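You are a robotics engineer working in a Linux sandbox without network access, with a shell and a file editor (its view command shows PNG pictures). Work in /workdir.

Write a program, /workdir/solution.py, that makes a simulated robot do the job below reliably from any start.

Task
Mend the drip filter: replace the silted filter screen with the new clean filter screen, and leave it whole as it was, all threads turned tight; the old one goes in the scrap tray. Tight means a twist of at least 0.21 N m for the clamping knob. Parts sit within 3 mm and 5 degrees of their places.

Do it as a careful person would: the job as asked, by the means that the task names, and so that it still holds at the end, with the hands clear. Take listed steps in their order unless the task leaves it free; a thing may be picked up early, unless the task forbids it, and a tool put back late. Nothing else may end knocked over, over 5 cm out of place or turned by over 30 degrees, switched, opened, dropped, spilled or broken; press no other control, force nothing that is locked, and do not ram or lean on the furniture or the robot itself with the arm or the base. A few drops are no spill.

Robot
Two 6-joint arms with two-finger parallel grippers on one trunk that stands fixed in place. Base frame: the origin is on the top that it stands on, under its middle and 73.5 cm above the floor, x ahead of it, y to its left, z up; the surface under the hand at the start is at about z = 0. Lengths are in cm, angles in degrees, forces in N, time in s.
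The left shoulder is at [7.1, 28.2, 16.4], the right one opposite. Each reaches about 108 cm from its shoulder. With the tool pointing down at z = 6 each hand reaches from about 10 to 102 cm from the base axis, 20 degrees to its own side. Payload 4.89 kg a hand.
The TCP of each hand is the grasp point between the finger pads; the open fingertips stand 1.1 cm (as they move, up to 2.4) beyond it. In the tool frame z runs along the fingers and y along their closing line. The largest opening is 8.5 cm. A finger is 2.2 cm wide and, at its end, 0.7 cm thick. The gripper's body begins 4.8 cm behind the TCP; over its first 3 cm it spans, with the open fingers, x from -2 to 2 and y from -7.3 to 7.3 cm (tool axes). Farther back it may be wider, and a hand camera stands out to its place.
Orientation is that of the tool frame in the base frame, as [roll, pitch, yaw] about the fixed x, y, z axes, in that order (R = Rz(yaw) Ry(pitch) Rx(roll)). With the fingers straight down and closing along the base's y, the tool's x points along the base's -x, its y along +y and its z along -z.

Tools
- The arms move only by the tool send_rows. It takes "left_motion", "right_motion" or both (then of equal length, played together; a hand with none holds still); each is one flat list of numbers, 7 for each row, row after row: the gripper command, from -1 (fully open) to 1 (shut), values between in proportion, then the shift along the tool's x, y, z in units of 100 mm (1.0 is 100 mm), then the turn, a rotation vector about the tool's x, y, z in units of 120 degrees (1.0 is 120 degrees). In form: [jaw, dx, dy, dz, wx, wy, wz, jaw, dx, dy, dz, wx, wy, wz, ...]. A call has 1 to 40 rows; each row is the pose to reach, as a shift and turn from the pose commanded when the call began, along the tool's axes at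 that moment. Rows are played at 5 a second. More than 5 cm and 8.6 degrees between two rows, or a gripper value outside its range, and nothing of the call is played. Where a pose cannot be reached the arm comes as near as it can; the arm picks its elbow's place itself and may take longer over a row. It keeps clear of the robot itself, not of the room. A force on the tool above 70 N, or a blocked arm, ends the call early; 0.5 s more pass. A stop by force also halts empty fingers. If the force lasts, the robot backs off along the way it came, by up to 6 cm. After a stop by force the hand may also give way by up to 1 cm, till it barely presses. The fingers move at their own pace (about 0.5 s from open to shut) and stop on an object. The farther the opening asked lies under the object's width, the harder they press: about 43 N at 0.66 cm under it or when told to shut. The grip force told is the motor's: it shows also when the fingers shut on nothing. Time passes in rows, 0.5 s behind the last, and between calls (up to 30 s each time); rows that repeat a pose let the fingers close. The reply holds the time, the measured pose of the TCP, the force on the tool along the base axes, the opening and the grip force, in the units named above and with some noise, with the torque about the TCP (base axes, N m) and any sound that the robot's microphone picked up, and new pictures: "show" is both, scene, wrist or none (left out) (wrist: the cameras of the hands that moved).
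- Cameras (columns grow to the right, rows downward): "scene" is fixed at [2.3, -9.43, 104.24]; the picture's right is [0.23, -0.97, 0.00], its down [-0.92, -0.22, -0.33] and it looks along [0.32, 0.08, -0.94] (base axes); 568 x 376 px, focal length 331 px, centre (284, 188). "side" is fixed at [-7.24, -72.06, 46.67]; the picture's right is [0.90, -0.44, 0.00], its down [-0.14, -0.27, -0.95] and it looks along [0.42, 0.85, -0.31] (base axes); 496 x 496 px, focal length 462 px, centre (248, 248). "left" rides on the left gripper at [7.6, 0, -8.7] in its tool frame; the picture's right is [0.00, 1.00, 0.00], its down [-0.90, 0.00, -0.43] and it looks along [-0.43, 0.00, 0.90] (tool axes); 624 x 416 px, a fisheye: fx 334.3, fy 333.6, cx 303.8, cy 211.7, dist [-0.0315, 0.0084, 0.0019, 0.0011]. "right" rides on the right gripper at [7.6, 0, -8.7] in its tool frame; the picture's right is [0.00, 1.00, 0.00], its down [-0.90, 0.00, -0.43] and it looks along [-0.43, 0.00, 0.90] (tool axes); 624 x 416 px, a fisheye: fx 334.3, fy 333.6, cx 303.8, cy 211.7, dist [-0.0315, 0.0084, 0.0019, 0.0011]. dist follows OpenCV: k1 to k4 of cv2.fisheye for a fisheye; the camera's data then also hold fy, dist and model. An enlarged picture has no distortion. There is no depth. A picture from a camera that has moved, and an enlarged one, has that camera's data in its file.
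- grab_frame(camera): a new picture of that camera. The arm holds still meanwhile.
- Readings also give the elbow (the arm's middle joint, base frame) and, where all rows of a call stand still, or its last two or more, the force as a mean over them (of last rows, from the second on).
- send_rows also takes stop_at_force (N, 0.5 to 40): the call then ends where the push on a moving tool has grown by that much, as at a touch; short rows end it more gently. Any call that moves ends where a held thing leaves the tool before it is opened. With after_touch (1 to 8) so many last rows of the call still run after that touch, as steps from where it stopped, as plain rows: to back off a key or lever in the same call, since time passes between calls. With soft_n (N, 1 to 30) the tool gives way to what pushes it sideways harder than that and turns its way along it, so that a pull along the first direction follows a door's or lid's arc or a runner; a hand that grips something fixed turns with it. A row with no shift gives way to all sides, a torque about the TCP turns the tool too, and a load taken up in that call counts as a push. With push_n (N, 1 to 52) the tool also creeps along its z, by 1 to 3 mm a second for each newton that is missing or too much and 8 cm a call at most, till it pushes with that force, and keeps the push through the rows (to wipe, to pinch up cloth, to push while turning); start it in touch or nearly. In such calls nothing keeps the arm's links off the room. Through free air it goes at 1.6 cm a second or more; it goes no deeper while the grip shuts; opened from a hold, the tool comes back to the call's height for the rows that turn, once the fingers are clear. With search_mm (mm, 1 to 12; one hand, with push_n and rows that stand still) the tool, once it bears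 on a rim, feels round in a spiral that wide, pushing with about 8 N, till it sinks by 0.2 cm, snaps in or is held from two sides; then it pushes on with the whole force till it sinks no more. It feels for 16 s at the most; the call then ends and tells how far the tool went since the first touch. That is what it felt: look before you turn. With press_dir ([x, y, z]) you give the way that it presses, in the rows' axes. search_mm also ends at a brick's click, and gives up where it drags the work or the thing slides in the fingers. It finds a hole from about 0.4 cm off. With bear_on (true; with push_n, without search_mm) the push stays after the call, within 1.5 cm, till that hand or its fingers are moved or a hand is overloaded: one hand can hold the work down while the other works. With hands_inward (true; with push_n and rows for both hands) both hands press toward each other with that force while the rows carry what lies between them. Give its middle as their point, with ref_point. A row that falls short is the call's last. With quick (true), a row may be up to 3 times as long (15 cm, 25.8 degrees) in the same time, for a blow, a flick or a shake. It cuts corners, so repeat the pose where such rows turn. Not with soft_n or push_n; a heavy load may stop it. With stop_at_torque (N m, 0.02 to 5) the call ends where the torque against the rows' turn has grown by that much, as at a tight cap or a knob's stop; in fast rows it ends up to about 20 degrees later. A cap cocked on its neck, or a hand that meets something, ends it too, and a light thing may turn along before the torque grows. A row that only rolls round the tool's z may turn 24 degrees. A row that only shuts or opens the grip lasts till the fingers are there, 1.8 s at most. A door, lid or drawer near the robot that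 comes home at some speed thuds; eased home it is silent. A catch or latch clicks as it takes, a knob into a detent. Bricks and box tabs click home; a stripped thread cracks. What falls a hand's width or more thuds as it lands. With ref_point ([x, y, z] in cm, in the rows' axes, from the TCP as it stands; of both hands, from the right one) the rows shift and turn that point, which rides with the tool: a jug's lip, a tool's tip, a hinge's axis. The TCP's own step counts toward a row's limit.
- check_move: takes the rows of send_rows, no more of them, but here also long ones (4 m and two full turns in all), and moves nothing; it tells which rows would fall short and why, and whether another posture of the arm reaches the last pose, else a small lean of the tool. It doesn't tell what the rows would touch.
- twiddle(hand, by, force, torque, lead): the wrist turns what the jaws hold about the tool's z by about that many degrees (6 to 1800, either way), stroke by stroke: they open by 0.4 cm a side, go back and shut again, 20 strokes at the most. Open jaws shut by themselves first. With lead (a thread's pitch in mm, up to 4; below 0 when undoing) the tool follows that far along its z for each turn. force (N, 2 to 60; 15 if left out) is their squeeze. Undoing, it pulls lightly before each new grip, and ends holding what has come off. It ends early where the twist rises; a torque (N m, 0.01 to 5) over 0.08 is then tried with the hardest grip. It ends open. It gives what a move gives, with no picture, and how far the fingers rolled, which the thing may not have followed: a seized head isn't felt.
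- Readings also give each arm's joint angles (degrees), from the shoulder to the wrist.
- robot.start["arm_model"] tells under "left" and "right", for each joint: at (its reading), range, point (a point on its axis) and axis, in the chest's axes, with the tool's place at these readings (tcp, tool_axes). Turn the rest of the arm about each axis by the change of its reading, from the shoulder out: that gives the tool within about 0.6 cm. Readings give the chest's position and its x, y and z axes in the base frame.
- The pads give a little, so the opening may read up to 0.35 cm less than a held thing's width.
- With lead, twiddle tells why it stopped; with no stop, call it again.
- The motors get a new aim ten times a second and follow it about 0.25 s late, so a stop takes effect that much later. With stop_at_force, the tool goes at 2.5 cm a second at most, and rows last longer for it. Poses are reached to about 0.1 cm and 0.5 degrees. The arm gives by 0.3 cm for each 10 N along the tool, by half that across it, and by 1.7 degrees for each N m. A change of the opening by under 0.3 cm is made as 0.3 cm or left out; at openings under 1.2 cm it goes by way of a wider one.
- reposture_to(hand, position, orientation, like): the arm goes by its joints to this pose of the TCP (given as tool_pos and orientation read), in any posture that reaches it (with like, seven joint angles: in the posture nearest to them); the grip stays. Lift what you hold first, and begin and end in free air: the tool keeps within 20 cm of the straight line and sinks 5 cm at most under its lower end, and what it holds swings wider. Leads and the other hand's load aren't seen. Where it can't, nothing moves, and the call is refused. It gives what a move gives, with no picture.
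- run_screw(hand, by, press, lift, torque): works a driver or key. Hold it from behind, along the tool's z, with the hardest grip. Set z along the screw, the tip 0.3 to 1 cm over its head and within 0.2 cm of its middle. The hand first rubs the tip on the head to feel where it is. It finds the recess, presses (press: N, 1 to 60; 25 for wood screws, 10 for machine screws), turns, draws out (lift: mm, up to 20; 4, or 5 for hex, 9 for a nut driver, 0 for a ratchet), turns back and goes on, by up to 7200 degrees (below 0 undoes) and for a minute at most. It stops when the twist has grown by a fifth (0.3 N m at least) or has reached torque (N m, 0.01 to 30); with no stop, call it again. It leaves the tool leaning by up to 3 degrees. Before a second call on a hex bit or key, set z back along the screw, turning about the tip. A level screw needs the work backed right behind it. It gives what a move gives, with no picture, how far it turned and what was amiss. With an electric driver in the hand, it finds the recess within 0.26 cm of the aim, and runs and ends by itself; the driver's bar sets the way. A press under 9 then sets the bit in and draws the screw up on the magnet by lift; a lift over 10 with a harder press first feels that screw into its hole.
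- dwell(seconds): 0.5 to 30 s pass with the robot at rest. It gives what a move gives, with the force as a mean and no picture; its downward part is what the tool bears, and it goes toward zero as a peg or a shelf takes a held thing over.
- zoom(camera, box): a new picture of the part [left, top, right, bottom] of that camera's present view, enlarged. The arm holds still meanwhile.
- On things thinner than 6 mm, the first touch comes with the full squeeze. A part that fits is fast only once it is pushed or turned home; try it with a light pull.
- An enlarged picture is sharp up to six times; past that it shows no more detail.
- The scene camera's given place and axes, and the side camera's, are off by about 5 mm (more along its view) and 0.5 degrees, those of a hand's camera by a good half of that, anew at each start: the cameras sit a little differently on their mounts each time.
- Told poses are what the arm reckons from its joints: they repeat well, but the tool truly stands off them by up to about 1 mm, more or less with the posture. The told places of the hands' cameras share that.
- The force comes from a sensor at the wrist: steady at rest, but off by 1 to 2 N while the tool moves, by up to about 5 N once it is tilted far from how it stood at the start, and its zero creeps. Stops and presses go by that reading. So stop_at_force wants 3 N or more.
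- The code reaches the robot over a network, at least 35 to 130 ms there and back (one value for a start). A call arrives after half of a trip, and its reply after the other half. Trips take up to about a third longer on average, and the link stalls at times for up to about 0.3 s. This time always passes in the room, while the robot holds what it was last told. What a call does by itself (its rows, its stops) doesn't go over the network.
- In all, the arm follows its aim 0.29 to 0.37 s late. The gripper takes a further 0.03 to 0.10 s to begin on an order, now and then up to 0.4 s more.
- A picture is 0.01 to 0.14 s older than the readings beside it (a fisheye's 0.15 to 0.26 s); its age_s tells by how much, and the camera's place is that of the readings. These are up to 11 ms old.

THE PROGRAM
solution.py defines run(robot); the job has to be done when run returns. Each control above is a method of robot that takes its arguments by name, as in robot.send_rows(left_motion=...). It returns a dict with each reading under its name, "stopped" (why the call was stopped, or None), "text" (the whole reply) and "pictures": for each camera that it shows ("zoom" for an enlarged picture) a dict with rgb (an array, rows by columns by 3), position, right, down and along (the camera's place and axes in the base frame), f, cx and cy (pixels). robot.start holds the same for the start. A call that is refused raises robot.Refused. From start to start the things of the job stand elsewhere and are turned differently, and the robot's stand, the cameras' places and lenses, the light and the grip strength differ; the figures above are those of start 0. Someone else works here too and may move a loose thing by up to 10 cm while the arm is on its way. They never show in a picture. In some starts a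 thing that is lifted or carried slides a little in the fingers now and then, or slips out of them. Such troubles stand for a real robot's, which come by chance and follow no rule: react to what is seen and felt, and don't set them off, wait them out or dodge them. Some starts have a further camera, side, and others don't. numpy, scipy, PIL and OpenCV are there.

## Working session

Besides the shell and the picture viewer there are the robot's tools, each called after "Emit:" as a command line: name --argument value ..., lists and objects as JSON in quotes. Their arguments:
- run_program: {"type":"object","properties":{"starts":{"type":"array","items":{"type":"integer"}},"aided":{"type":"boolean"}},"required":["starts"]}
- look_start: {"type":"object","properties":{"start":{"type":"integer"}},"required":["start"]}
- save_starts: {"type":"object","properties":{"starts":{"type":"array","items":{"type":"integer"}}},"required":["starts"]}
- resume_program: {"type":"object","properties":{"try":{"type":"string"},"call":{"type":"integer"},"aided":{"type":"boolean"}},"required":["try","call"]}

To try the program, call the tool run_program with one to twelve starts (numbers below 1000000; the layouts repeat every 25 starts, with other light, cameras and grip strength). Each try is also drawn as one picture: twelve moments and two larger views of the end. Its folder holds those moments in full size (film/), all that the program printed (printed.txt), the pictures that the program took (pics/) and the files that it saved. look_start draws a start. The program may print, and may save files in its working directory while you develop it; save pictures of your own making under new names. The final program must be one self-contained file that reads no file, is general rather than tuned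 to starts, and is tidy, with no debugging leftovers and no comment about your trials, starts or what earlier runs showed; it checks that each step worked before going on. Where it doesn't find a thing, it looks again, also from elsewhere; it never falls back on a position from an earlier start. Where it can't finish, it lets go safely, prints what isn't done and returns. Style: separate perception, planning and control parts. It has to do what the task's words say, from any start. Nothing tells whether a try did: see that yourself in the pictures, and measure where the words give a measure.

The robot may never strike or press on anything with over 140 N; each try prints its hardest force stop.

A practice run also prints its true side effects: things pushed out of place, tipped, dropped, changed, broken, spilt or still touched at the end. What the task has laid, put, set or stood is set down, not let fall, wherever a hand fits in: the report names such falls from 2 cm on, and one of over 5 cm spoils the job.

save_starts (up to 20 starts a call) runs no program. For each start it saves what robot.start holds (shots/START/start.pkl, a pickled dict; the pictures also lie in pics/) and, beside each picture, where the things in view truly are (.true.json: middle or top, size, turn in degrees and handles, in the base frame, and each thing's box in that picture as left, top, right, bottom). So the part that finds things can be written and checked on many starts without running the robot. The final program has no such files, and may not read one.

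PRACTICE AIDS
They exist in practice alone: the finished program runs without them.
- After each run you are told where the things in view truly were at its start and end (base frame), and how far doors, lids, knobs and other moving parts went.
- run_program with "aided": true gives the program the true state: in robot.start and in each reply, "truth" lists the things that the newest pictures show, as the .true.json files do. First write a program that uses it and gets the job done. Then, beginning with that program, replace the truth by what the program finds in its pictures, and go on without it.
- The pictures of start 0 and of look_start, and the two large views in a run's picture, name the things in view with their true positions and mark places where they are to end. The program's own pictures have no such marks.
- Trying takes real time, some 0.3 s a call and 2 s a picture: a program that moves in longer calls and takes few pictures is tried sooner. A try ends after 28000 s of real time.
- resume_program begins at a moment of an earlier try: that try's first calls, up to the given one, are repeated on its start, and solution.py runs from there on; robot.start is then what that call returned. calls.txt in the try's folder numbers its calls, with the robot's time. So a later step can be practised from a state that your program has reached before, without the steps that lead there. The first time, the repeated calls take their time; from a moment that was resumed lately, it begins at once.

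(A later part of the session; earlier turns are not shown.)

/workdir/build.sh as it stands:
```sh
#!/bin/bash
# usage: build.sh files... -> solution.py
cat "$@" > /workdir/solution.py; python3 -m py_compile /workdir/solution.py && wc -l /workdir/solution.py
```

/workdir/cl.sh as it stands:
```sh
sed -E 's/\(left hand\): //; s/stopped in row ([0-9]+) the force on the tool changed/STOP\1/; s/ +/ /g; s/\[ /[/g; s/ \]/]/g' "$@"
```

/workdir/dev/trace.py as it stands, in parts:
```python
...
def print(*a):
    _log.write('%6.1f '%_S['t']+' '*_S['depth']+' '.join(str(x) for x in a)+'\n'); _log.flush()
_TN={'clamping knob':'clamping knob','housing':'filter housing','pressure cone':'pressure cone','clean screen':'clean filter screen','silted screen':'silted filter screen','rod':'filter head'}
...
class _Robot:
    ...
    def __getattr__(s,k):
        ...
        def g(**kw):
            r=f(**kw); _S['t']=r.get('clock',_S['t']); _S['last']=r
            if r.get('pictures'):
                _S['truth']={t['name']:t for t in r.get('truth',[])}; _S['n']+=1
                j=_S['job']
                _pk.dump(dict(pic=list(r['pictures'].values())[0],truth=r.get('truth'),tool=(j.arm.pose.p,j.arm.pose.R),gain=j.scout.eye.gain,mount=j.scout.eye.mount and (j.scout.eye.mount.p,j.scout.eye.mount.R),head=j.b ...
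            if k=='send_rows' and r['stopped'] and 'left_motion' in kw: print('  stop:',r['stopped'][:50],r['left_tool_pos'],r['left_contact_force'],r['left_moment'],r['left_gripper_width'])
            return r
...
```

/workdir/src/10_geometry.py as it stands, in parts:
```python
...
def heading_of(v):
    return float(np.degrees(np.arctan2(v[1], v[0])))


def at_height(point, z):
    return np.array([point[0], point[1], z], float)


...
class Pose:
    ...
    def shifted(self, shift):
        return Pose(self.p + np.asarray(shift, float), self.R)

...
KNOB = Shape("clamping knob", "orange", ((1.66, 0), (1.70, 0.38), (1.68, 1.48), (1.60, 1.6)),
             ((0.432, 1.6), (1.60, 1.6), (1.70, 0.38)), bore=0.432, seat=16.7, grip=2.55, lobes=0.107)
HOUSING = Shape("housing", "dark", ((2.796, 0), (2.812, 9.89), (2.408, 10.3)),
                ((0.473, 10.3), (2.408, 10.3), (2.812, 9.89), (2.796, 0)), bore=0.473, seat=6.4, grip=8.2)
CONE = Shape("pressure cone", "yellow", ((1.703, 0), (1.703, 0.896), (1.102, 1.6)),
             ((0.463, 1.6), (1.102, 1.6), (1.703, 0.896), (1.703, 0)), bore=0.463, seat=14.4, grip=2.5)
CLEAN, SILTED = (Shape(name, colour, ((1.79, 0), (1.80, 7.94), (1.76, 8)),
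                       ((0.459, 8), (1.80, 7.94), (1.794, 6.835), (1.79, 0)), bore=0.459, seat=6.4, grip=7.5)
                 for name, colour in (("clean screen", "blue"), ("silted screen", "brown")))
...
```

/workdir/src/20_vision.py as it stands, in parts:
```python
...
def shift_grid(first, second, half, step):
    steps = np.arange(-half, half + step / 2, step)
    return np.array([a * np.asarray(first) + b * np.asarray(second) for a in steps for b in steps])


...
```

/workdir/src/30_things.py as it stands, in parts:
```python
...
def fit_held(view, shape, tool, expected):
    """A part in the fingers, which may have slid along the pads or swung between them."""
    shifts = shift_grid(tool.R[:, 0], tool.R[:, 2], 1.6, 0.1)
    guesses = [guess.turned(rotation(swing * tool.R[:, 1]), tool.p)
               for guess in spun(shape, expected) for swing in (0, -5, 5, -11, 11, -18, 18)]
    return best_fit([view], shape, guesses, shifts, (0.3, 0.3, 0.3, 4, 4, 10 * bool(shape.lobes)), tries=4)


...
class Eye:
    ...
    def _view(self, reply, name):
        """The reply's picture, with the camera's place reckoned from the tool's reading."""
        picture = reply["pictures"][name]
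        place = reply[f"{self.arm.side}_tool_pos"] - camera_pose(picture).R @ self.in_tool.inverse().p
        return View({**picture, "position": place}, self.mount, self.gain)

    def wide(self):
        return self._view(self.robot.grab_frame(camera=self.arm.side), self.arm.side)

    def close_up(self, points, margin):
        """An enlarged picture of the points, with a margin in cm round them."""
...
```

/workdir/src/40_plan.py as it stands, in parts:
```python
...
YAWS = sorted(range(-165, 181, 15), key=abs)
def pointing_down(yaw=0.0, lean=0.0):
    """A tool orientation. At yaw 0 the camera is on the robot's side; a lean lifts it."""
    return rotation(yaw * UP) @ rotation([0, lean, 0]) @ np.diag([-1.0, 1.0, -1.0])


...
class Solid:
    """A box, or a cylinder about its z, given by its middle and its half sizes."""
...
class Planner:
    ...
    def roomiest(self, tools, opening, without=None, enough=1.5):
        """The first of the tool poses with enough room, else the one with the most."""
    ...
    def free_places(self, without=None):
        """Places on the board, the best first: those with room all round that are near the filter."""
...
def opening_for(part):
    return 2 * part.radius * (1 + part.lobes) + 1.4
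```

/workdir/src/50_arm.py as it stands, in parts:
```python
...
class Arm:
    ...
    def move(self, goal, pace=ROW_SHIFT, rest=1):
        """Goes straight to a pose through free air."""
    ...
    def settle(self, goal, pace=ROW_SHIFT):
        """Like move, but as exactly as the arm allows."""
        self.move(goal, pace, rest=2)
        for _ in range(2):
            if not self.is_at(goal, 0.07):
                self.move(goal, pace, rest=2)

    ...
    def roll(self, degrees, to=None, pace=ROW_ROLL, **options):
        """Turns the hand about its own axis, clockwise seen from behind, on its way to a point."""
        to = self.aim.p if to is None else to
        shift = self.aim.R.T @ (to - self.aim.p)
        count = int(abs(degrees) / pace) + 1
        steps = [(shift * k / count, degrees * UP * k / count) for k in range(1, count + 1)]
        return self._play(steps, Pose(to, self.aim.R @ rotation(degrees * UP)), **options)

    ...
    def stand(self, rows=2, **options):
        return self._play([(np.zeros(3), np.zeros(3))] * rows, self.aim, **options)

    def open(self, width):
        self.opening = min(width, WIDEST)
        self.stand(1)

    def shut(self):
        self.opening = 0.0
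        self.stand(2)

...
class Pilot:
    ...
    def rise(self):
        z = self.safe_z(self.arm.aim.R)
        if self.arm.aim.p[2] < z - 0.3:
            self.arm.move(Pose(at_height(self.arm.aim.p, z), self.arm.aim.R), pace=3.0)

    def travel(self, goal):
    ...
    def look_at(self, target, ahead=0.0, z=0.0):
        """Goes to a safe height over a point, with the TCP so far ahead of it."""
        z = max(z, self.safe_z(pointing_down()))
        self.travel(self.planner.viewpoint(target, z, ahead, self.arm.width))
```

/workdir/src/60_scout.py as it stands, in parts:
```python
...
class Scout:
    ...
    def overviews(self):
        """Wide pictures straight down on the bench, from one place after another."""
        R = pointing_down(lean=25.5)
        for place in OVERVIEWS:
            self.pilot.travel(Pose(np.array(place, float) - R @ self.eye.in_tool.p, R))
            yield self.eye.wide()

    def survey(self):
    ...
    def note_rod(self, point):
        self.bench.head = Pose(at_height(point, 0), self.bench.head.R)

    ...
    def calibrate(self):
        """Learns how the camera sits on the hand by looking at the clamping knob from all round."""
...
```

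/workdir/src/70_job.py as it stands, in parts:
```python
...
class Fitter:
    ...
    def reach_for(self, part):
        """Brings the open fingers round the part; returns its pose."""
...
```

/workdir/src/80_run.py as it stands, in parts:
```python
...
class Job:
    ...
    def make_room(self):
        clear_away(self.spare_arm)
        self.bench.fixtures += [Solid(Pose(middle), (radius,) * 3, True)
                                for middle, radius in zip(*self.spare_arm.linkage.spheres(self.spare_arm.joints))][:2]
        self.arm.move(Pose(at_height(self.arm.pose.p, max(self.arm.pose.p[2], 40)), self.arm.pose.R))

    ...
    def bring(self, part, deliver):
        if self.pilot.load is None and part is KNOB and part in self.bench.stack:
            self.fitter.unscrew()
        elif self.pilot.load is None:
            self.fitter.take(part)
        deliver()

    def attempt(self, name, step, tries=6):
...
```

Emit:
run_program --starts '[22,13]' --aided true

```text
start 22: the program ran to its end; ended at 11 s after 8 calls; force stops 0; side effects: none; picture: runs/011_start22/film.png
truly, at the start (base frame, cm): filter head middle [38.0, 3.9, 9.4], turned -90.0 degrees; clean filter screen middle [27.4, 5.6, 4.9], turned 15.0 degrees; filter housing middle [38.0, 3.9, 11.6], turned -90.0 degrees; clamping knob middle [38.0, 3.9, 17.5], turned -90.0 degrees; filter scrap top [41.6, -16.5, 1.3], turned -89.0 degrees; drip filter leaflet middle [63.9, -1.2, 13.3], turned -91.0 degrees; scrap tray middle [41.6, -16.5, 2.2], turned -89.0 degrees; filter parts board middle [34.2, 14.4, 0.5], turned -89.0 degrees
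truly, at the end (base frame, cm): filter head middle [38.0, 3.9, 9.4], turned -90.0 degrees; clean filter screen middle [27.4, 5.6, 4.9], turned 15.0 degrees; filter housing middle [38.0, 3.9, 11.6], turned -90.0 degrees; clamping knob middle [38.0, 3.9, 17.5], turned -90.0 degrees; filter scrap top [41.6, -16.5, 1.3], turned -89.0 degrees; drip filter leaflet middle [63.9, -1.2, 13.3], turned -91.0 degrees; filter parts board middle [34.2, 14.4, 0.5], turned -89.0 degrees

start 13: the program ran to its end; ended at 12 s after 8 calls; force stops 0; side effects: none; picture: runs/011_start13/film.png
truly, at the start (base frame, cm): filter head middle [38.4, 8.5, 9.4], turned -149.0 degrees; clean filter screen middle [21.1, -6.6, 4.9], turned 153.0 degrees; filter housing middle [38.4, 8.5, 11.6], turned -149.0 degrees; clamping knob middle [38.4, 8.5, 17.5], turned -149.0 degrees; filter scrap top [41.9, -27.4, 1.3], turned -91.0 degrees; drip filter leaflet middle [64.6, -9.3, 13.3], turned -89.0 degrees; scrap tray middle [41.9, -27.4, 2.2], turned -91.0 degrees; basil seed tin lid middle [66.0, 54.2, 1.8], turned 95.0 degrees; basil seed tin middle [66.0, 54.2, 1.0], turned 95.0 degrees
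truly, at the end (base frame, cm): filter head middle [38.4, 8.5, 9.4], turned -149.0 degrees; clean filter screen middle [21.1, -6.6, 4.9], turned 153.0 degrees; filter housing middle [38.4, 8.5, 11.6], turned -149.0 degrees; clamping knob middle [38.4, 8.5, 17.5], turned -149.0 degrees; filter scrap top [41.9, -27.4, 1.3], turned -91.0 degrees; filter parts board middle [35.5, 3.7, 0.5], turned -91.0 degrees; drip filter leaflet middle [64.6, -9.3, 13.3], turned -89.0 degrees
```

```bash
cd /workdir && tail -8 runs/011_start22/log.txt; sed -i 's/reply\[f"{self.arm.side}_tool_pos"\] - camera_pose/self.arm.pose.p - camera_pose/' src/30_things.py; ./build.sh src/*.py dev/trace.py dev/x1.py
```

```text
  File "solution.py", line 567, in wide
    return self._view(self.robot.grab_frame(camera=self.arm.side), self.arm.side)
           ~~~~~~~~~~^^^^^^^^^^^^^^^^^^^^^^^^^^^^^^^^^^^^^^^^^^^^^^^^^^^^^^^^^^^^
  File "solution.py", line 563, in _view
    place = reply[f"{self.arm.side}_tool_pos"] - camera_pose(picture).R @ self.in_tool.inverse().p
            ~~~~~^^^^^^^^^^^^^^^^^^^^^^^^^^^^^
KeyError: 'left_tool_pos'

1560 /workdir/solution.py
```

Emit:
run_program --starts '[22,13]' --aided true

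```text
start 22: the program ran to its end; ended at 310 s after 265 calls; force stops 0; side effects: none; picture: runs/012_start22/film.png
truly, at the start (base frame, cm): filter head middle [38.0, 3.9, 9.4], turned -90.0 degrees; clean filter screen middle [27.4, 5.6, 4.9], turned 15.0 degrees; filter housing middle [38.0, 3.9, 11.6], turned -90.0 degrees; clamping knob middle [38.0, 3.9, 17.5], turned -90.0 degrees; filter scrap top [41.6, -16.5, 1.3], turned -89.0 degrees; drip filter leaflet middle [63.9, -1.2, 13.3], turned -91.0 degrees; scrap tray middle [41.6, -16.5, 2.2], turned -89.0 degrees; filter parts board middle [34.2, 14.4, 0.5], turned -89.0 degrees
truly, at the end (base frame, cm): filter head middle [38.0, 4.0, 9.4], turned -90.0 degrees; clean filter screen middle [27.4, 5.6, 4.9], turned 15.0 degrees; filter housing middle [38.0, 4.0, 11.5], turned -90.0 degrees; clamping knob middle [38.0, 4.0, 17.5], turned -117.0 degrees; filter scrap top [41.6, -16.5, 1.3], turned -89.0 degrees; filter parts board middle [34.2, 14.4, 0.5], turned -89.0 degrees; drip filter leaflet middle [63.9, -1.2, 13.3], turned -91.0 degrees; scrap tray middle [41.6, -16.5, 2.2], turned -89.0 degrees

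start 13: the program ran to its end; ended at 340 s after 301 calls; force stops 0; side effects: none; picture: runs/012_start13/film.png
truly, at the start (base frame, cm): filter head middle [38.4, 8.5, 9.4], turned -149.0 degrees; clean filter screen middle [21.1, -6.6, 4.9], turned 153.0 degrees; filter housing middle [38.4, 8.5, 11.6], turned -149.0 degrees; clamping knob middle [38.4, 8.5, 17.5], turned -149.0 degrees; filter scrap top [41.9, -27.4, 1.3], turned -91.0 degrees; drip filter leaflet middle [64.6, -9.3, 13.3], turned -89.0 degrees; scrap tray middle [41.9, -27.4, 2.2], turned -91.0 degrees; basil seed tin lid middle [66.0, 54.2, 1.8], turned 95.0 degrees; basil seed tin middle [66.0, 54.2, 1.0], turned 95.0 degrees
truly, at the end (base frame, cm): filter head middle [38.4, 8.5, 9.4], turned -149.0 degrees; clean filter screen middle [21.1, -6.6, 4.9], turned 153.0 degrees; filter housing middle [38.4, 8.5, 11.5], turned -149.0 degrees; clamping knob middle [38.4, 8.5, 17.5], turned -175.0 degrees; filter scrap top [41.9, -27.4, 1.3], turned -91.0 degrees; filter parts board middle [35.5, 3.7, 0.5], turned -91.0 degrees; drip filter leaflet middle [64.6, -9.3, 13.3], turned -89.0 degrees; scrap tray middle [41.9, -27.4, 2.2], turned -91.0 degrees
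```

```bash
cd /workdir && grep -v "fit_near" runs/012_start22/log.txt | ./cl.sh | cut -c1-700 | sed -n '5,200p'
```

```text
 48.5 solve_mount [-0.09 -0.04 0.16] [-0.14 0.03 -0.23] [38.02 3.98 18.3] err 0.006
 56.6 start knob (-90.0, [38.0, 3.9, 17.5]) head (-90.0, [38.0, 3.9, 9.4]) j6 34.3 w 5.24
 61.9 shut_on w 3.17 F [0.6 1.6 3.4]
 64.6 stroke [38. 4. 19.45] F [-0.7 0.2 0.4] M [0.04 -0.27 -0.04]
 64.6 undone knob (110.0, [38.0, 4.0, 17.6]) head (-90.0, [38.0, 4.0, 9.4]) j6 99.9 w 3.17
 64.6 [-0.7 0.2 0.4] [0.04 -0.27 -0.04]
 68.9 shut_on w 3.32 F [0. -0.1 0.5]
 74.8 stop: stopped in row 27 the torque grew by [37.98, 3.97, 19.35] [0.5, 0.0, 0.5] [-0.05, 0.18, -0.1] 3.28
 74.8 stroke [37.98 3.97 19.35] F [0.5 0. 0.5] M [-0.05 0.18 -0.1]
 75.7 [0.04 0.09 -0.06] -41.2 3.28
 76.6 [-0.07 0.17 0.] -41.1 3.28
 77.5 [-0.04 0.12 -0.02] -41.2 3.28
 78.4 [-0.08 0.13 -0.03] -41.2 3.28
 78.4 stopped knob (-82.0, [38.0, 4.0, 17.5]) head (-90.0, [38.0, 4.0, 9.4]) j6 -41.2 w 3.28
 83.3 shut_on w 3.41 F [0.4 -1. -0.2]
 88.8 step 0 [0.13 0.08 0. 0.03 0. 0.01] mean 0.02 w 3.41 lag 0.1 F [0.3 -0.7 -0.2]
 94.3 step 1 [0.13 0.04 0. 0. 0. 0.] mean 0.01 w 3.41 lag -0.0 F [0.1 0.6 0.1]
 99.8 step 2 [0.15 0.08 0.07 0.06 0.04 -0.04] mean 0.04 w 3.41 lag 0.2 F [-0.5 0.8 0.2]
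 105.3 step 3 [0.19 0.09 0.06 0.04 0.02 0.03] mean 0.05 w 3.41 lag 0.2 F [-0.6 1.2 0.7]
 110.8 step 4 [0.22 0.14 0.09 0.07 0.03 0.02] mean 0.07 w 3.41 lag -0.0 F [-0.7 1.2 0.1]
 116.3 step 5 [0.2 0. 0.01 0.05 -0.11 -0.15] mean -0.04 w 3.41 lag 0.1 F [1.9 -1.1 0.3]
 121.8 step 6 [0.18 0.1 -0.1 -0.02 -0.01 -0.12] mean -0.03 w 3.37 lag -0.1 F [0.9 -2. -0.3]
 127.3 step 7 [0.17 0.05 -0.07 -0.03 -0.05 -0.04] mean -0.03 w 3.32 lag 0.0 F [-1.1 0.4 0.5]
 132.9 step 8 [0.1 0. -0.02 -0.06 -0.12 -0.07] mean -0.05 w 3.28 lag -0.2 F [-1.6 1.6 2.3]
 138.4 step 9 [-0.01 -0.13 -0.11 -0.11 -0.08 -0.09] mean -0.10 w 3.19 lag -0.1 F [0. 0.9 0.7]
 143.9 step 10 [0.29 0.16 0.13 -0.03 -0.03 0.06] mean 0.06 w 3.17 lag 0.2 F [0.4 0.8 0.5]
 149.4 step 11 [0.23 -0.02 -0.02 0.13 0.1 -0.19] mean 0.00 w 3.17 lag 0.1 F [1.9 -2.4 0.2]
 154.9 step 12 [0.41 0.24 0.17 0. -0.12 -0.16] mean 0.03 w 3.17 lag 0.1 F [1.3 -2. 0.1]
 160.5 step 13 [0.23 0.3 0.27 0.04 0.1 -0.07] mean 0.13 w 3.17 lag 0.3 F [-1. -1.5 0.]
 166.1 step 14 [0.54 0.07 0.36 0.18 -0.13 0.31] mean 0.16 w 3.17 lag 0.5 F [-0.9 1.6 1.]
 171.6 step 15 [0.57 0.51 0. 0. 0.26 0.36] mean 0.23 w 3.17 lag 0.4 F [-1.4 1.8 1.1]
 177.3 step 16 [0.25 0.46 0.43 0.18 -0.01 0.36] mean 0.28 w 3.19 lag 0.6 F [1.6 0.9 0.]
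 182.9 step 17 [0.67 0.09 0.29 0.32 0.55 0.37] mean 0.32 w 3.19 lag 0.5 F [1.6 0.9 0.4]
 188.4 step 18 [0.74 0.39 0.61 0.63 0.41 0.01] mean 0.41 w 3.19 lag 0.4 F [-0.9 -0.7 -0.2]
 188.4 after slow knob (-119.0, [38.0, 4.0, 17.5]) head (-90.0, [38.0, 4.0, 9.4]) j6 3.2 w 3.19
 189.6 open knob (-119.0, [38.0, 4.0, 17.5]) head (-90.0, [38.0, 4.0, 9.4]) j6 2.7 w 5.19
 194.2 shut_on w 3.41 F [-0.6 0.2 5.]
 197.0 stroke [38.01 4.01 19.43] F [-1.2 1.2 2.7] M [0.15 0.11 0.]
 197.0 undone knob (65.0, [38.0, 4.0, 17.6]) head (-90.0, [38.0, 4.0, 9.4]) j6 100.4 w 3.17
 197.0 [-1.2 1.2 2.7] [0.15 0.11 0.]
 201.2 shut_on w 3.32 F [-1. 0.1 0.3]
 218.5 clock: 218.5
left_tool_pos: [37.98, 3.97, 19.39]
left_orientation: [179.6, 0.2, 169.2]
left_contact_force: [-0.2, 0.0, 0.4]
left_mean force: [-0.19, 0.27, 0.33]
left_moment: [0.01, -0.03, -0.01]
left_gripper_width: 4.95
left_finger_force: 0.0
left_joint angles: [34.5, 2.4, 0.0, 110.5, 112.9, 90.4, 23.7]
left_elbow: [7.09, 40.4, 58.91]
right_tool_pos: [19.31, -77.97, 62.08]
right_orientation: [180.0, 0.4, 89.9]
right_contact_force: [-0.4, 0.1, 0.1]
right_mean force: [-0.29, 0.23, -0.03]
right_moment: [-0.01, -0.05, -0.01]
right_gripper_width: 8.51
right_finger_force: 0.0
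right_joint angles: [-90.2, -3.1, 0.0, 48.8, 46.1, 90.0, 0.0]
right_elbow: [6.7, -39.71, 58.78]
chest position: [-0.02, -0.01, 16.4]
chest axes: [[1.0, 0.0, 0.0], [0.0, 1.0, 0.0], [0.0, 0.0, 1.0]]
fingers rolled: 186.0
strokes: 3
stopped: the twist at the wrist rose to the torque asked for
 218.5 twiddled knob (-106.0, [38.0, 4.0, 17.5]) head (-90.0, [38.0, 4.0, 9.4]) j6 23.7 w 4.95
 225.0 shut_on w 3.19 F [-0.4 0.3 0.1]
 230.5 step 0 [0.43 0.37 0.19 0.2 0.09 0.25] mean 0.22 w 3.19 lag 0.5 F [-0.3 0. 0.2]
 236.1 step 1 [0.47 0.48 0.27 0.34 0.48 0.39] mean 0.39 w 3.19 lag 0.8 F [-0.6 0.4 0.3]
 236.1 after slow knob (-112.0, [38.0, 4.0, 17.5]) head (-90.0, [38.0, 4.0, 9.4]) j6 54.6 w 3.19
 237.2 open knob (-112.0, [38.0, 4.0, 17.5]) head (-90.0, [38.0, 4.0, 9.4]) j6 54.1 w 5.19
 242.5 shut_on w 3.41 F [1.1 -0.6 -0.2]
 245.2 stroke [38.04 4.02 19.36] F [-0.9 0.7 0.2] M [-0.02 -0.05 -0.04]
 245.2 undone knob (66.0, [38.0, 4.0, 17.6]) head (-90.0, [38.0, 4.0, 9.4]) j6 100.0 w 3.17
 245.2 [-0.9 0.7 0.2] [-0.02 -0.05 -0.04]
 249.8 shut_on w 3.32 F [-0.3 -0.1 -0.4]
 252.3 stop: stopped in row 10 the torque grew by [38.03, 3.98, 19.33] [-0.2, 0.1, 1.2] [0.03, 0.11, -0.24] 3.17
 252.3 stroke [38.03 3.98 19.33] F [-0.2 0.1 1.2] M [0.03 0.11 -0.24]
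 252.3 stopped knob (-99.0, [38.0, 4.0, 17.5]) head (-90.0, [38.0, 4.0, 9.4]) j6 -20.9 w 3.17
 256.1 shut_on w 3.41 F [-0.5 0.5 1.8]
 269.9 clock: 269.9
left_tool_pos: [38.05, 3.98, 19.35]
left_orientation: [-179.6, -0.1, 123.5]
left_contact_force: [0.3, 0.1, 0.1]
left_mean force: [0.35, 0.23, -0.26]
left_moment: [-0.01, 0.06, 0.01]
left_gripper_width: 5.08
left_finger_force: 0.3
left_joint angles: [34.1, 2.5, 0.0, 110.4, 112.6, 89.7, -22.4]
left_elbow: [7.08, 40.41, 58.91]
right_tool_pos: [19.31, -77.97, 62.08]
right_orientation: [180.0, 0.4, 89.9]
right_contact_force: [-0.4, 0.2, 0.0]
right_mean force: [-0.34, 0.3, -0.04]
right_moment: [0.0, -0.07, -0.01]
right_gripper_width: 8.51
right_finger_force: 0.0
right_joint angles: [-90.2, -3.1, 0.0, 48.8, 46.1, 90.0, 0.0]
right_elbow: [6.7, -39.71, 58.78]
chest position: [-0.02, -0.01, 16.4]
chest axes: [[1.0, 0.0, 0.0], [0.0, 1.0, 0.0], [0.0, 0.0, 1.0]]
fingers rolled: 14.0
strokes: 2
stopped: the twist at the wrist rose to the torque asked for
 269.9 twiddled knob (-103.0, [38.0, 4.0, 17.5]) head (-90.0, [38.0, 4.0, 9.4]) j6 -22.4 w 5.08
 277.7 shut_on w 3.28 F [-0.5 0.4 0.4]
 283.2 step 0 [0.47 0.17 0.37 0.11 0.31 0.09] mean 0.21 w 3.28 lag 0.6 F [1. -1.4 0.4]
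 288.7 step 1 [0.5 0.37 0.33 0.38 0.36 0.25] mean 0.34 w 3.28 lag 0.5 F [0.4 -0.4 0.2]
 294.3 step 2 [0.59 0.25 0.35 0.29 0.21 0.11] mean 0.24 w 3.28 lag 0.6 F [0.5 -1.6 0.]
 300.7 step 3 [0.36 0.43 0.32 0.2 0.13 0.34] mean 0.28 w 3.28 lag 0.4 F [-0.5 1.3 0.5]
 306.2 step 4 [0.73 0.39 0.43 0.35 0.39 0.42] mean 0.40 w 3.28 lag 0.6 F [-0.5 1.5 0.3]
 306.2 after slow knob (-117.0, [38.0, 4.0, 17.5]) head (-90.0, [38.0, 4.0, 9.4]) j6 45.7 w 3.28
 308.3 open knob (-117.0, [38.0, 4.0, 17.5]) head (-90.0, [38.0, 4.0, 9.4]) j6 45.2 w 5.17
```

```bash
cd /workdir && grep -E "knob \(|stopped:|rolled" runs/012_start13/log.txt | ./cl.sh | cut -c1-60 | head -20; cat > dev/x2.py <<'EOF'
def DEV(j):
    a,f,sc=j.arm,j.fitter,j.scout
    j.make_room(); sc.survey(); j.calibrate()
    def yaw(tag):
        sc.eye.wide(); t=_S['truth'].get('clamping knob')
        print(tag,'knob',t and t['yaw'],'j6',a.joints[6],'w',a.width,'M',a.moment[2])
    pose=f.reach_for(KNOB); sc.note_rod(pose.p); z=a.aim.p[2]
    yaw('start')
    rel=(heading_of(pose.R[:,0])-heading_of(-a.pose.R[:,0]))%60
    print('rel',rel)
    a.roll(-(rel if rel<30 else rel-60)); a.shut(); yaw('shut'); 
    for T in (0.08,0.12,0.16,0.2,0.25,0.3,0.4):
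        a.stand(8); m0=a.moment[2]
        r=a.roll(-19,pace=0.5,stop_at_torque=T); yaw('undo T=%.2f m0 %.2f %s'%(T,m0,bool(r)))
        if not r: break
    a.roll(-15); yaw('loose')
    for T in (0.08,0.12,0.16,0.2,0.25,0.3,0.35,0.4,0.45,0.5):
        for _ in range(3):
            a.opening=3.8; a.stand(1); a.aim=a.pose; a.shut(); m0=a.moment[2]
            r=a.roll(19,pace=0.5,stop_at_torque=T); yaw('tight T=%.2f m0 %.2f %s'%(T,m0,bool(r)))
            if r: break
    a.open(opening_for(KNOB)); yaw('open')
    j.pilot.rise()
EOF
sed -i "s/if k=='send_rows' and r\['stopped'\] and 'left_motion' in kw: print('  stop:',r\['stopped'\]\[:50\]/if k=='send_rows' and r['stopped'] and 'left_motion' in kw: print('  stop:',r['stopped'][11:40]/" dev/trace.py
./build.sh src/*.py dev/trace.py dev/x2.py
```

```text
 56.7 start knob (-149.0, [38.4, 8.5, 17.5]) head (-149.0, [
 63.9 undone knob (51.0, [38.4, 8.5, 17.6]) head (-149.0, [3
 77.4 stopped knob (-151.0, [38.4, 8.5, 17.5]) head (-149.0,
 142.8 after slow knob (-180.0, [38.4, 8.5, 17.5]) head (-14
 144.1 open knob (-180.0, [38.4, 8.5, 17.5]) head (-149.0, [
 151.0 undone knob (-20.0, [38.4, 8.5, 17.5]) head (-149.0, 
fingers rolled: 145.0
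stopped: the twist at the wrist rose to the torque asked for
 173.7 twiddled knob (-167.0, [38.4, 8.5, 17.5]) head (-149.
 248.6 after slow knob (178.0, [38.4, 8.5, 17.5]) head (-149
 250.0 open knob (178.0, [38.4, 8.5, 17.5]) head (-149.0, [3
 256.9 undone knob (-20.0, [38.4, 8.5, 17.5]) head (-149.0, 
 263.6 stopped knob (-146.0, [38.4, 8.5, 17.5]) head (-149.0
fingers rolled: 8.0
stopped: the twist at the wrist rose to the torque asked for
 279.7 twiddled knob (-168.0, [38.4, 8.5, 17.5]) head (-149.
 336.9 after slow knob (-175.0, [38.4, 8.5, 17.5]) head (-14
 338.1 open knob (-175.0, [38.4, 8.5, 17.5]) head (-149.0, [
1553 /workdir/solution.py
```

Emit:
run_program --starts '[22,13]' --aided true

```text
start 22: the program ran to its end; ended at 170 s after 109 calls; force stops 0; side effects: none; picture: runs/013_start22/film.png
truly, at the start (base frame, cm): filter head middle [38.0, 3.9, 9.4], turned -90.0 degrees; clean filter screen middle [27.4, 5.6, 4.9], turned 15.0 degrees; filter housing middle [38.0, 3.9, 11.6], turned -90.0 degrees; clamping knob middle [38.0, 3.9, 17.5], turned -90.0 degrees; filter scrap top [41.6, -16.5, 1.3], turned -89.0 degrees; drip filter leaflet middle [63.9, -1.2, 13.3], turned -91.0 degrees; scrap tray middle [41.6, -16.5, 2.2], turned -89.0 degrees; filter parts board middle [34.2, 14.4, 0.5], turned -89.0 degrees
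truly, at the end (base frame, cm): filter head middle [38.0, 4.0, 9.4], turned -90.0 degrees; clean filter screen middle [27.4, 5.6, 4.9], turned 15.0 degrees; filter housing middle [38.0, 4.0, 11.5], turned -90.0 degrees; clamping knob middle [38.0, 4.0, 17.5], turned -111.0 degrees; filter scrap top [41.6, -16.5, 1.3], turned -89.0 degrees; filter parts board middle [34.2, 14.4, 0.5], turned -89.0 degrees; drip filter leaflet middle [63.9, -1.2, 13.3], turned -91.0 degrees; scrap tray middle [41.6, -16.5, 2.2], turned -89.0 degrees

start 13: the program ran to its end; ended at 178 s after 113 calls; force stops 0; side effects: none; picture: runs/013_start13/film.png
truly, at the start (base frame, cm): filter head middle [38.4, 8.5, 9.4], turned -149.0 degrees; clean filter screen middle [21.1, -6.6, 4.9], turned 153.0 degrees; filter housing middle [38.4, 8.5, 11.6], turned -149.0 degrees; clamping knob middle [38.4, 8.5, 17.5], turned -149.0 degrees; filter scrap top [41.9, -27.4, 1.3], turned -91.0 degrees; drip filter leaflet middle [64.6, -9.3, 13.3], turned -89.0 degrees; scrap tray middle [41.9, -27.4, 2.2], turned -91.0 degrees; basil seed tin lid middle [66.0, 54.2, 1.8], turned 95.0 degrees; basil seed tin middle [66.0, 54.2, 1.0], turned 95.0 degrees
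truly, at the end (base frame, cm): filter head middle [38.4, 8.5, 9.4], turned -149.0 degrees; clean filter screen middle [21.1, -6.6, 4.9], turned 153.0 degrees; filter housing middle [38.4, 8.5, 11.5], turned -149.0 degrees; clamping knob middle [38.4, 8.5, 17.5], turned -170.0 degrees; filter scrap top [41.9, -27.4, 1.3], turned -91.0 degrees; filter parts board middle [35.5, 3.7, 0.5], turned -91.0 degrees; drip filter leaflet middle [64.6, -9.3, 13.3], turned -89.0 degrees; scrap tray middle [41.9, -27.4, 2.2], turned -91.0 degrees
```

```bash
cd /workdir && for s in 22 13; do grep -E "knob -?[0-9]+\.0 j6|rel |Error" runs/013_start$s/log.txt | ./cl.sh | cut -c1-100 ; done
```

```text
 58.1 start knob -90.0 j6 34.5 w 5.24 M 0.03
 58.1 rel 30.322155374357237
 61.5 shut knob -90.0 j6 4.5 w 3.41 M -0.01
 64.9 undo T=0.08 m0 0.08 True knob -89.0 j6 4.9 w 3.37 M 0.15
 68.5 undo T=0.12 m0 0.06 True knob -89.0 j6 5.4 w 3.37 M 0.11
 82.0 undo T=0.16 m0 0.07 False knob -70.0 j6 23.9 w 3.37 M -0.04
 83.0 loose knob -55.0 j6 38.9 w 3.37 M -0.01
 96.0 tight T=0.08 m0 -0.01 False knob -73.0 j6 20.2 w 3.37 M 0.02
 103.4 tight T=0.08 m0 0.00 True knob -78.0 j6 15.0 w 3.37 M -0.05
 109.8 tight T=0.12 m0 0.00 True knob -84.0 j6 9.9 w 3.37 M -0.08
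 117.3 tight T=0.16 m0 0.01 True knob -91.0 j6 3.1 w 3.37 M -0.08
 121.7 tight T=0.20 m0 -0.02 True knob -91.0 j6 2.2 w 3.37 M -0.11
 135.1 tight T=0.25 m0 -0.06 True knob -97.0 j6 -15.3 w 3.19 M -0.11
 140.1 tight T=0.30 m0 -0.19 True knob -98.0 j6 -17.7 w 3.17 M -0.24
 147.8 tight T=0.35 m0 -0.16 True knob -103.0 j6 -23.5 w 3.17 M -0.19
 155.7 tight T=0.40 m0 0.13 True knob -108.0 j6 -28.8 w 3.17 M -0.15
 162.9 tight T=0.45 m0 0.06 True knob -111.0 j6 -32.2 w 3.17 M -0.23
 167.8 tight T=0.50 m0 -0.09 True knob -111.0 j6 -32.5 w 3.17 M -0.17
 169.0 open knob -111.0 j6 -32.5 w 5.17 M -0.01
 60.1 start knob -149.0 j6 29.6 w 5.25 M 0.02
 60.1 rel 30.793295675608118
 63.0 shut knob -148.0 j6 0.1 w 3.41 M -0.04
 66.7 undo T=0.08 m0 -0.01 True knob -148.0 j6 0.9 w 3.41 M 0.2
 70.3 undo T=0.12 m0 0.05 True knob -147.0 j6 1.3 w 3.41 M 0.17
 82.0 undo T=0.16 m0 0.05 False knob -129.0 j6 19.9 w 3.41 M -0.03
 83.0 loose knob -114.0 j6 34.8 w 3.41 M -0.02
 94.1 tight T=0.08 m0 0.02 False knob -133.0 j6 15.9 w 3.41 M 0.05
 103.7 tight T=0.08 m0 0.03 True knob -142.0 j6 7.3 w 3.41 M -0.04
 110.1 tight T=0.12 m0 0.02 True knob -147.0 j6 2.4 w 3.41 M -0.11
 114.2 tight T=0.16 m0 0.01 True knob -148.0 j6 1.4 w 3.41 M 0.0
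 120.6 tight T=0.20 m0 0.02 True knob -152.0 j6 -2.6 w 3.41 M -0.04
 126.0 tight T=0.25 m0 0.01 True knob -154.0 j6 -5.0 w 3.41 M -0.02
 140.0 tight T=0.30 m0 -0.09 True knob -166.0 j6 -19.4 w 3.41 M 0.01
 144.2 tight T=0.35 m0 0.15 True knob -166.0 j6 -19.2 w 3.41 M -0.13
 148.1 tight T=0.40 m0 0.07 True knob -166.0 j6 -19.7 w 3.41 M -0.18
 152.0 tight T=0.45 m0 0.15 True knob -166.0 j6 -20.0 w 3.41 M 0.14
 164.7 tight T=0.50 m0 -0.08 False knob -169.0 j6 -38.4 w 3.35 M 0.18
 175.7 tight T=0.50 m0 0.07 True knob -170.0 j6 -50.8 w 3.17 M -0.16
 176.9 open knob -170.0 j6 -50.3 w 5.15 M 0.01
```

```bash
cd /workdir && cat > dev/x3.py <<'EOF'
def DEV(j):
    a,f,sc,P,B=j.arm,j.fitter,j.scout,j.pilot,j.bench
    j.make_room(); sc.survey(); j.calibrate()
    rng=np.random.default_rng(int(B.head.p[0]*10))
    for part in (CLEAN,KNOB,HOUSING,CONE,SILTED):
        try:
            j.attempt('take',lambda: j.bring(part,lambda:None),tries=2)
            places=f.planner.free_places(); place=places[0] if part is not SILTED else B.tray.p
            mode=rng.integers(3) if part.height>3 else 1+rng.integers(3)%2*(rng.random()<0.8)
            if mode==2:
                lean=60 if part.height>3 else 75
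                goal=f.planner.roomiest((Pose(at_height(place,24),pointing_down(y,lean)) for y in YAWS),5.0)
                P.travel(goal); a.open(8)
            elif mode==1:
                P.look_at(place+[0,-6,0]); a.opening=8; a.move(a.aim.shifted([0,10,0]))
            else:
                P.look_at(place); a.open(8)
            P.load=None; j.robot.dwell(seconds=3)
            P.look_at(place)
            t=None
            for v in sc.overviews():
                t=_S['truth'].get(_TN[part.name])
                if t: break
            print('DROP',part.name,'mode',mode,'from',place,'#%d'%_S['n'],t and (t['centre'],t['yaw'],t['tilt']))
            if not t: continue
            c=np.array(t['centre'])
            P.look_at(c); base=a.aim
            for dy in (0,-9,9):
                a.settle(base.shifted(dy*base.R[:,1])); sc.eye.close_up(c[None],part.height/2+3.5)
            B.fixtures.append(Solid(Pose(c),(part.height/2+1,)*2+(c[2],),True))
        except Trouble as e:
            print('TROUBLE',e); P.load=None; a.open(8)
            if part in B.stack: break
    P.rise()
EOF
sed -i 's/^OVERVIEWS = .*/OVERVIEWS = ((40, 6, 52), (28, -10, 50), (30, 28, 50), (46, 34, 50))/' src/60_scout.py
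python3 - <<'EOF'
p='/workdir/src/30_things.py'; s=open(p).read()
s=s.replace('''    shifts = shift_grid(tool.R[:, 0], tool.R[:, 2], 1.6, 0.1)
''','''    shifts = shift_grid(tool.R[:, 0], tool.R[:, 2], 1.6, 0.1)
    shifts = np.concatenate([shifts + side * tool.R[:, 1] for side in (-0.1, 0, 0.1)])
''')
open(p,'w').write(s)
EOF
./build.sh src/*.py dev/trace.py dev/x3.py
```

```text
1565 /workdir/solution.py
```

Emit:
run_program --starts '[1,3,6,8,10,12,19,20]' --aided true

```text
start 1: the program ran to its end; ended at 394 s after 250 calls; force stops 0; side effects: filter silted was dropped, not set down; picture: runs/014_start1/film.png
truly, at the start (base frame, cm): filter head middle [36.9, 17.5, 9.4], turned -116.0 degrees; clean filter screen middle [22.7, -3.9, 4.9], turned -148.0 degrees; filter housing middle [36.9, 17.5, 11.6], turned -116.0 degrees; clamping knob middle [36.9, 17.5, 17.5], turned -116.0 degrees; filter scrap top [43.0, -19.8, 1.3], turned -86.0 degrees; drip filter leaflet middle [64.3, -6.8, 13.3], turned -90.0 degrees; basil seed tin lid middle [66.0, 59.2, 1.8], turned 96.0 degrees; basil seed tin middle [66.0, 59.2, 1.0], turned 96.0 degrees; scrap tray middle [43.0, -19.8, 2.2], turned -86.0 degrees; filter parts board middle [33.9, 10.6, 0.5], turned -86.0 degrees
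truly, at the end (base frame, cm): filter head middle [36.9, 17.5, 9.4], turned -116.0 degrees; clean filter screen middle [27.4, 28.6, 2.6], turned 103.0 degrees; pressure cone middle [52.9, 0.4, 1.2], turned 91.0 degrees; filter housing middle [23.4, 2.9, 3.7], turned 173.0 degrees; clamping knob middle [39.3, 33.6, 1.7], turned 129.0 degrees; silted filter screen middle [45.6, -22.3, 5.3], turned -97.0 degrees; filter scrap top [43.3, -19.8, 1.3], turned -85.0 degrees; scrap tray middle [43.3, -19.8, 2.2], turned -85.0 degrees; drip filter leaflet middle [64.3, -6.8, 13.3], turned -90.0 degrees; filter parts board middle [33.9, 10.6, 0.5], turned -86.0 degrees

start 3: the program ran to its end; ended at 326 s after 223 calls; force stops 0; side effects: filter silted was dropped, not set down; picture: runs/014_start3/film.png
truly, at the start (base frame, cm): filter head middle [26.5, 12.3, 9.4], turned -94.0 degrees; clean filter screen middle [20.8, -11.0, 4.9], turned -18.0 degrees; filter housing middle [26.5, 12.3, 11.6], turned -94.0 degrees; clamping knob middle [26.5, 12.3, 17.5], turned -94.0 degrees; filter scrap top [39.6, -21.2, 1.3], turned -91.0 degrees; drip filter leaflet middle [64.5, -9.1, 13.3], turned -89.0 degrees; scrap tray middle [39.6, -21.2, 2.2], turned -91.0 degrees; basil seed tin lid middle [66.0, 59.2, 1.8], turned 95.0 degrees; basil seed tin middle [66.0, 59.2, 1.0], turned 95.0 degrees; filter parts board middle [33.3, 9.9, 0.5], turned -91.0 degrees
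truly, at the end (base frame, cm): filter head middle [26.5, 12.3, 9.4], turned -94.0 degrees; clean filter screen middle [41.6, 6.9, 4.9], turned -12.0 degrees; pressure cone middle [42.5, 35.3, 1.7], turned -90.0 degrees; filter housing middle [39.6, -11.1, 3.7], turned -89.0 degrees; clamping knob middle [43.7, 27.0, 1.7], turned 0.0 degrees; silted filter screen middle [26.4, 12.2, 10.4], turned -98.0 degrees; filter scrap top [39.6, -21.2, 1.3], turned -91.0 degrees; filter parts board middle [33.3, 9.9, 0.5], turned -91.0 degrees; scrap tray middle [39.6, -21.2, 2.2], turned -91.0 degrees

start 6: the program ran to its end; ended at 402 s after 248 calls; force stops 0; side effects: filter silted was dropped, not set down; picture: runs/014_start6/film.png
truly, at the start (base frame, cm): filter head middle [25.3, 19.3, 9.4], turned -96.0 degrees; clean filter screen middle [20.2, -9.0, 4.9], turned -140.0 degrees; filter housing middle [25.3, 19.3, 11.6], turned -96.0 degrees; clamping knob middle [25.3, 19.3, 17.5], turned -96.0 degrees; filter scrap top [32.3, -5.1, 1.3], turned 74.0 degrees; scrap tray middle [32.3, -5.1, 2.2], turned 74.0 degrees; drip filter leaflet middle [63.7, -10.0, 13.3], turned -91.0 degrees; basil seed tin lid middle [66.0, 59.2, 1.8], turned 95.0 degrees; filter parts board middle [32.6, 17.9, 0.5], turned -91.0 degrees; basil seed tin middle [66.0, 59.2, 1.0], turned 95.0 degrees
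truly, at the end (base frame, cm): filter head middle [25.2, 19.3, 9.4], turned -96.0 degrees; clean filter screen middle [55.8, 13.4, 1.7], turned -95.0 degrees; pressure cone middle [36.6, 31.8, 1.7], turned -108.0 degrees; filter housing middle [40.1, 11.6, 6.1], turned -93.0 degrees; clamping knob middle [39.8, 24.8, 2.5], turned 119.0 degrees; silted filter screen middle [32.2, -5.1, 5.3], turned -75.0 degrees; filter scrap top [32.3, -5.1, 1.3], turned 74.0 degrees; scrap tray middle [32.3, -5.1, 2.2], turned 74.0 degrees; filter parts board middle [32.6, 17.9, 0.5], turned -91.0 degrees; drip filter leaflet middle [63.7, -10.0, 13.3], turned -91.0 degrees

start 8: the program ran to its end; ended at 342 s after 230 calls; force stops 0; side effects: filter silted was dropped, not set down; picture: runs/014_start8/film.png
truly, at the start (base frame, cm): filter head middle [33.7, 13.0, 9.4], turned -106.0 degrees; clean filter screen middle [19.7, -8.0, 4.9], turned 177.0 degrees; filter housing middle [33.7, 13.0, 11.6], turned -106.0 degrees; clamping knob middle [33.7, 13.0, 17.5], turned -106.0 degrees; filter scrap top [39.4, -22.8, 1.3], turned -91.0 degrees; drip filter leaflet middle [64.1, -6.5, 13.3], turned -92.0 degrees; scrap tray middle [39.4, -22.8, 2.2], turned -91.0 degrees; basil seed tin lid middle [66.0, 59.2, 1.8], turned 95.0 degrees
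truly, at the end (base frame, cm): filter head middle [33.6, 13.0, 9.4], turned -106.0 degrees; clean filter screen middle [21.4, 21.2, 4.9], turned -180.0 degrees; pressure cone middle [45.5, 27.2, 1.7], turned -99.0 degrees; filter housing middle [20.7, -6.2, 6.1], turned -109.0 degrees; clamping knob middle [43.5, -11.4, 1.7], turned 148.0 degrees; silted filter screen middle [38.2, -9.8, 2.6], turned -2.0 degrees; filter scrap top [39.4, -22.7, 1.3], turned -91.0 degrees; filter parts board middle [33.0, 8.4, 0.5], turned -91.0 degrees; drip filter leaflet middle [64.1, -6.5, 13.3], turned -92.0 degrees; scrap tray middle [39.4, -22.7, 2.2], turned -91.0 degrees

start 10: the program ran to its end; ended at 403 s after 254 calls; force stops 0; side effects: filter silted was dropped, not set down; picture: runs/014_start10/film.png
truly, at the start (base frame, cm): filter head middle [34.8, 6.7, 9.4], turned -63.0 degrees; clean filter screen middle [18.9, -9.1, 4.9], turned -1.0 degrees; filter housing middle [34.8, 6.7, 11.6], turned -63.0 degrees; clamping knob middle [34.8, 6.7, 17.5], turned -63.0 degrees; filter scrap top [36.8, -25.7, 1.3], turned -91.0 degrees; drip filter leaflet middle [60.0, -16.6, 13.3], turned -92.0 degrees
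truly, at the end (base frame, cm): filter head middle [34.8, 6.7, 9.4], turned -62.0 degrees; clean filter screen middle [21.7, -2.1, 4.9], turned 0.0 degrees; pressure cone middle [23.6, 26.0, 1.7], turned -67.0 degrees; filter housing middle [12.0, 20.9, 3.5], turned -89.0 degrees; clamping knob middle [42.2, 19.6, 1.7], turned 135.0 degrees; silted filter screen middle [38.5, -26.8, 4.1], turned -1.0 degrees; filter scrap top [36.9, -25.8, 1.3], turned -91.0 degrees; scrap tray middle [36.9, -25.8, 2.2], turned -91.0 degrees; drip filter leaflet middle [60.0, -16.6, 13.3], turned -92.0 degrees; filter parts board middle [30.2, 5.3, 0.5], turned -91.0 degrees

start 12: the program ran to its end; ended at 364 s after 235 calls; force stops 0; side effects: filter silted was dropped, not set down; picture: runs/014_start12/film.png
truly, at the start (base frame, cm): filter head middle [33.0, 11.6, 9.4], turned -76.0 degrees; clean filter screen middle [19.0, -7.0, 4.9], turned -29.0 degrees; filter housing middle [33.0, 11.6, 11.6], turned -76.0 degrees; clamping knob middle [33.0, 11.6, 17.5], turned -76.0 degrees; filter scrap top [37.4, -25.5, 1.3], turned -95.0 degrees; drip filter leaflet middle [64.3, -6.8, 13.3], turned -90.0 degrees; scrap tray middle [37.4, -25.5, 2.2], turned -95.0 degrees; basil seed tin lid middle [66.0, 59.2, 1.8], turned 95.0 degrees; basil seed tin middle [66.0, 59.2, 1.0], turned 95.0 degrees
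truly, at the end (base frame, cm): filter head middle [33.0, 11.6, 9.4], turned -76.0 degrees; clean filter screen middle [21.3, -13.6, 2.6], turned 9.0 degrees; pressure cone middle [43.8, -13.7, 1.7], turned -87.0 degrees; filter housing middle [27.3, 27.6, 6.1], turned -74.0 degrees; clamping knob middle [44.9, 22.7, 1.7], turned -177.0 degrees; silted filter screen middle [37.1, -31.8, 7.4], turned -87.0 degrees; filter scrap top [37.4, -25.5, 1.3], turned -95.0 degrees; scrap tray middle [37.4, -25.5, 2.2], turned -95.0 degrees; drip filter leaflet middle [64.3, -6.8, 13.3], turned -90.0 degrees

start 19: the program ran to its end; ended at 362 s after 228 calls; force stops 0; side effects: filter silted was dropped, not set down; picture: runs/014_start19/film.png
truly, at the start (base frame, cm): filter head middle [35.5, 12.0, 9.4], turned -149.0 degrees; clean filter screen middle [19.0, -12.8, 4.9], turned 65.0 degrees; filter housing middle [35.5, 12.0, 11.6], turned -149.0 degrees; clamping knob middle [35.5, 12.0, 17.5], turned -149.0 degrees; filter scrap top [39.1, -18.2, 1.3], turned -91.0 degrees; drip filter leaflet middle [63.9, -7.2, 13.3], turned -89.0 degrees; scrap tray middle [39.1, -18.2, 2.2], turned -91.0 degrees
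truly, at the end (base frame, cm): filter head middle [35.5, 12.0, 9.4], turned -149.0 degrees; clean filter screen middle [43.1, -7.4, 4.9], turned 60.0 degrees; pressure cone middle [21.1, -10.8, 1.7], turned -134.0 degrees; filter housing middle [44.5, 32.9, 6.1], turned -15.0 degrees; clamping knob middle [29.8, 21.8, 1.7], turned 90.0 degrees; silted filter screen middle [40.2, -18.7, 3.0], turned 173.0 degrees; filter scrap top [39.1, -18.2, 1.3], turned -91.0 degrees; scrap tray middle [39.1, -18.2, 2.2], turned -91.0 degrees; drip filter leaflet middle [63.9, -7.2, 13.3], turned -89.0 degrees; filter parts board middle [32.9, 13.0, 0.5], turned -91.0 degrees

start 20: the program ran to its end; ended at 344 s after 209 calls; force stops 0; side effects: filter silted was dropped, not set down; picture: runs/014_start20/film.png
truly, at the start (base frame, cm): filter head middle [34.3, 19.5, 9.4], turned -101.0 degrees; clean filter screen middle [33.0, 0.5, 4.9], turned 178.0 degrees; filter housing middle [34.3, 19.5, 11.6], turned -101.0 degrees; clamping knob middle [34.3, 19.5, 17.5], turned -101.0 degrees; filter scrap top [41.5, -12.5, 1.3], turned -88.0 degrees; drip filter leaflet middle [63.8, -9.0, 13.3], turned -92.0 degrees; scrap tray middle [41.5, -12.5, 2.2], turned -88.0 degrees
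truly, at the end (base frame, cm): filter head middle [34.3, 19.5, 9.4], turned -101.0 degrees; clean filter screen middle [20.0, 25.0, 4.9], turned -174.0 degrees; pressure cone middle [31.7, 35.4, 1.7], turned -172.0 degrees; filter housing middle [46.7, 39.0, 3.7], turned -96.0 degrees; clamping knob middle [30.0, 40.8, 1.7], turned 3.0 degrees; silted filter screen middle [41.0, -12.9, 5.3], turned -84.0 degrees; filter scrap top [41.5, -12.5, 1.3], turned -88.0 degrees; scrap tray middle [41.5, -12.5, 2.2], turned -88.0 degrees; drip filter leaflet middle [63.8, -9.0, 13.3], turned -92.0 degrees; filter parts board middle [33.1, 18.2, 0.5], turned -88.0 degrees
```

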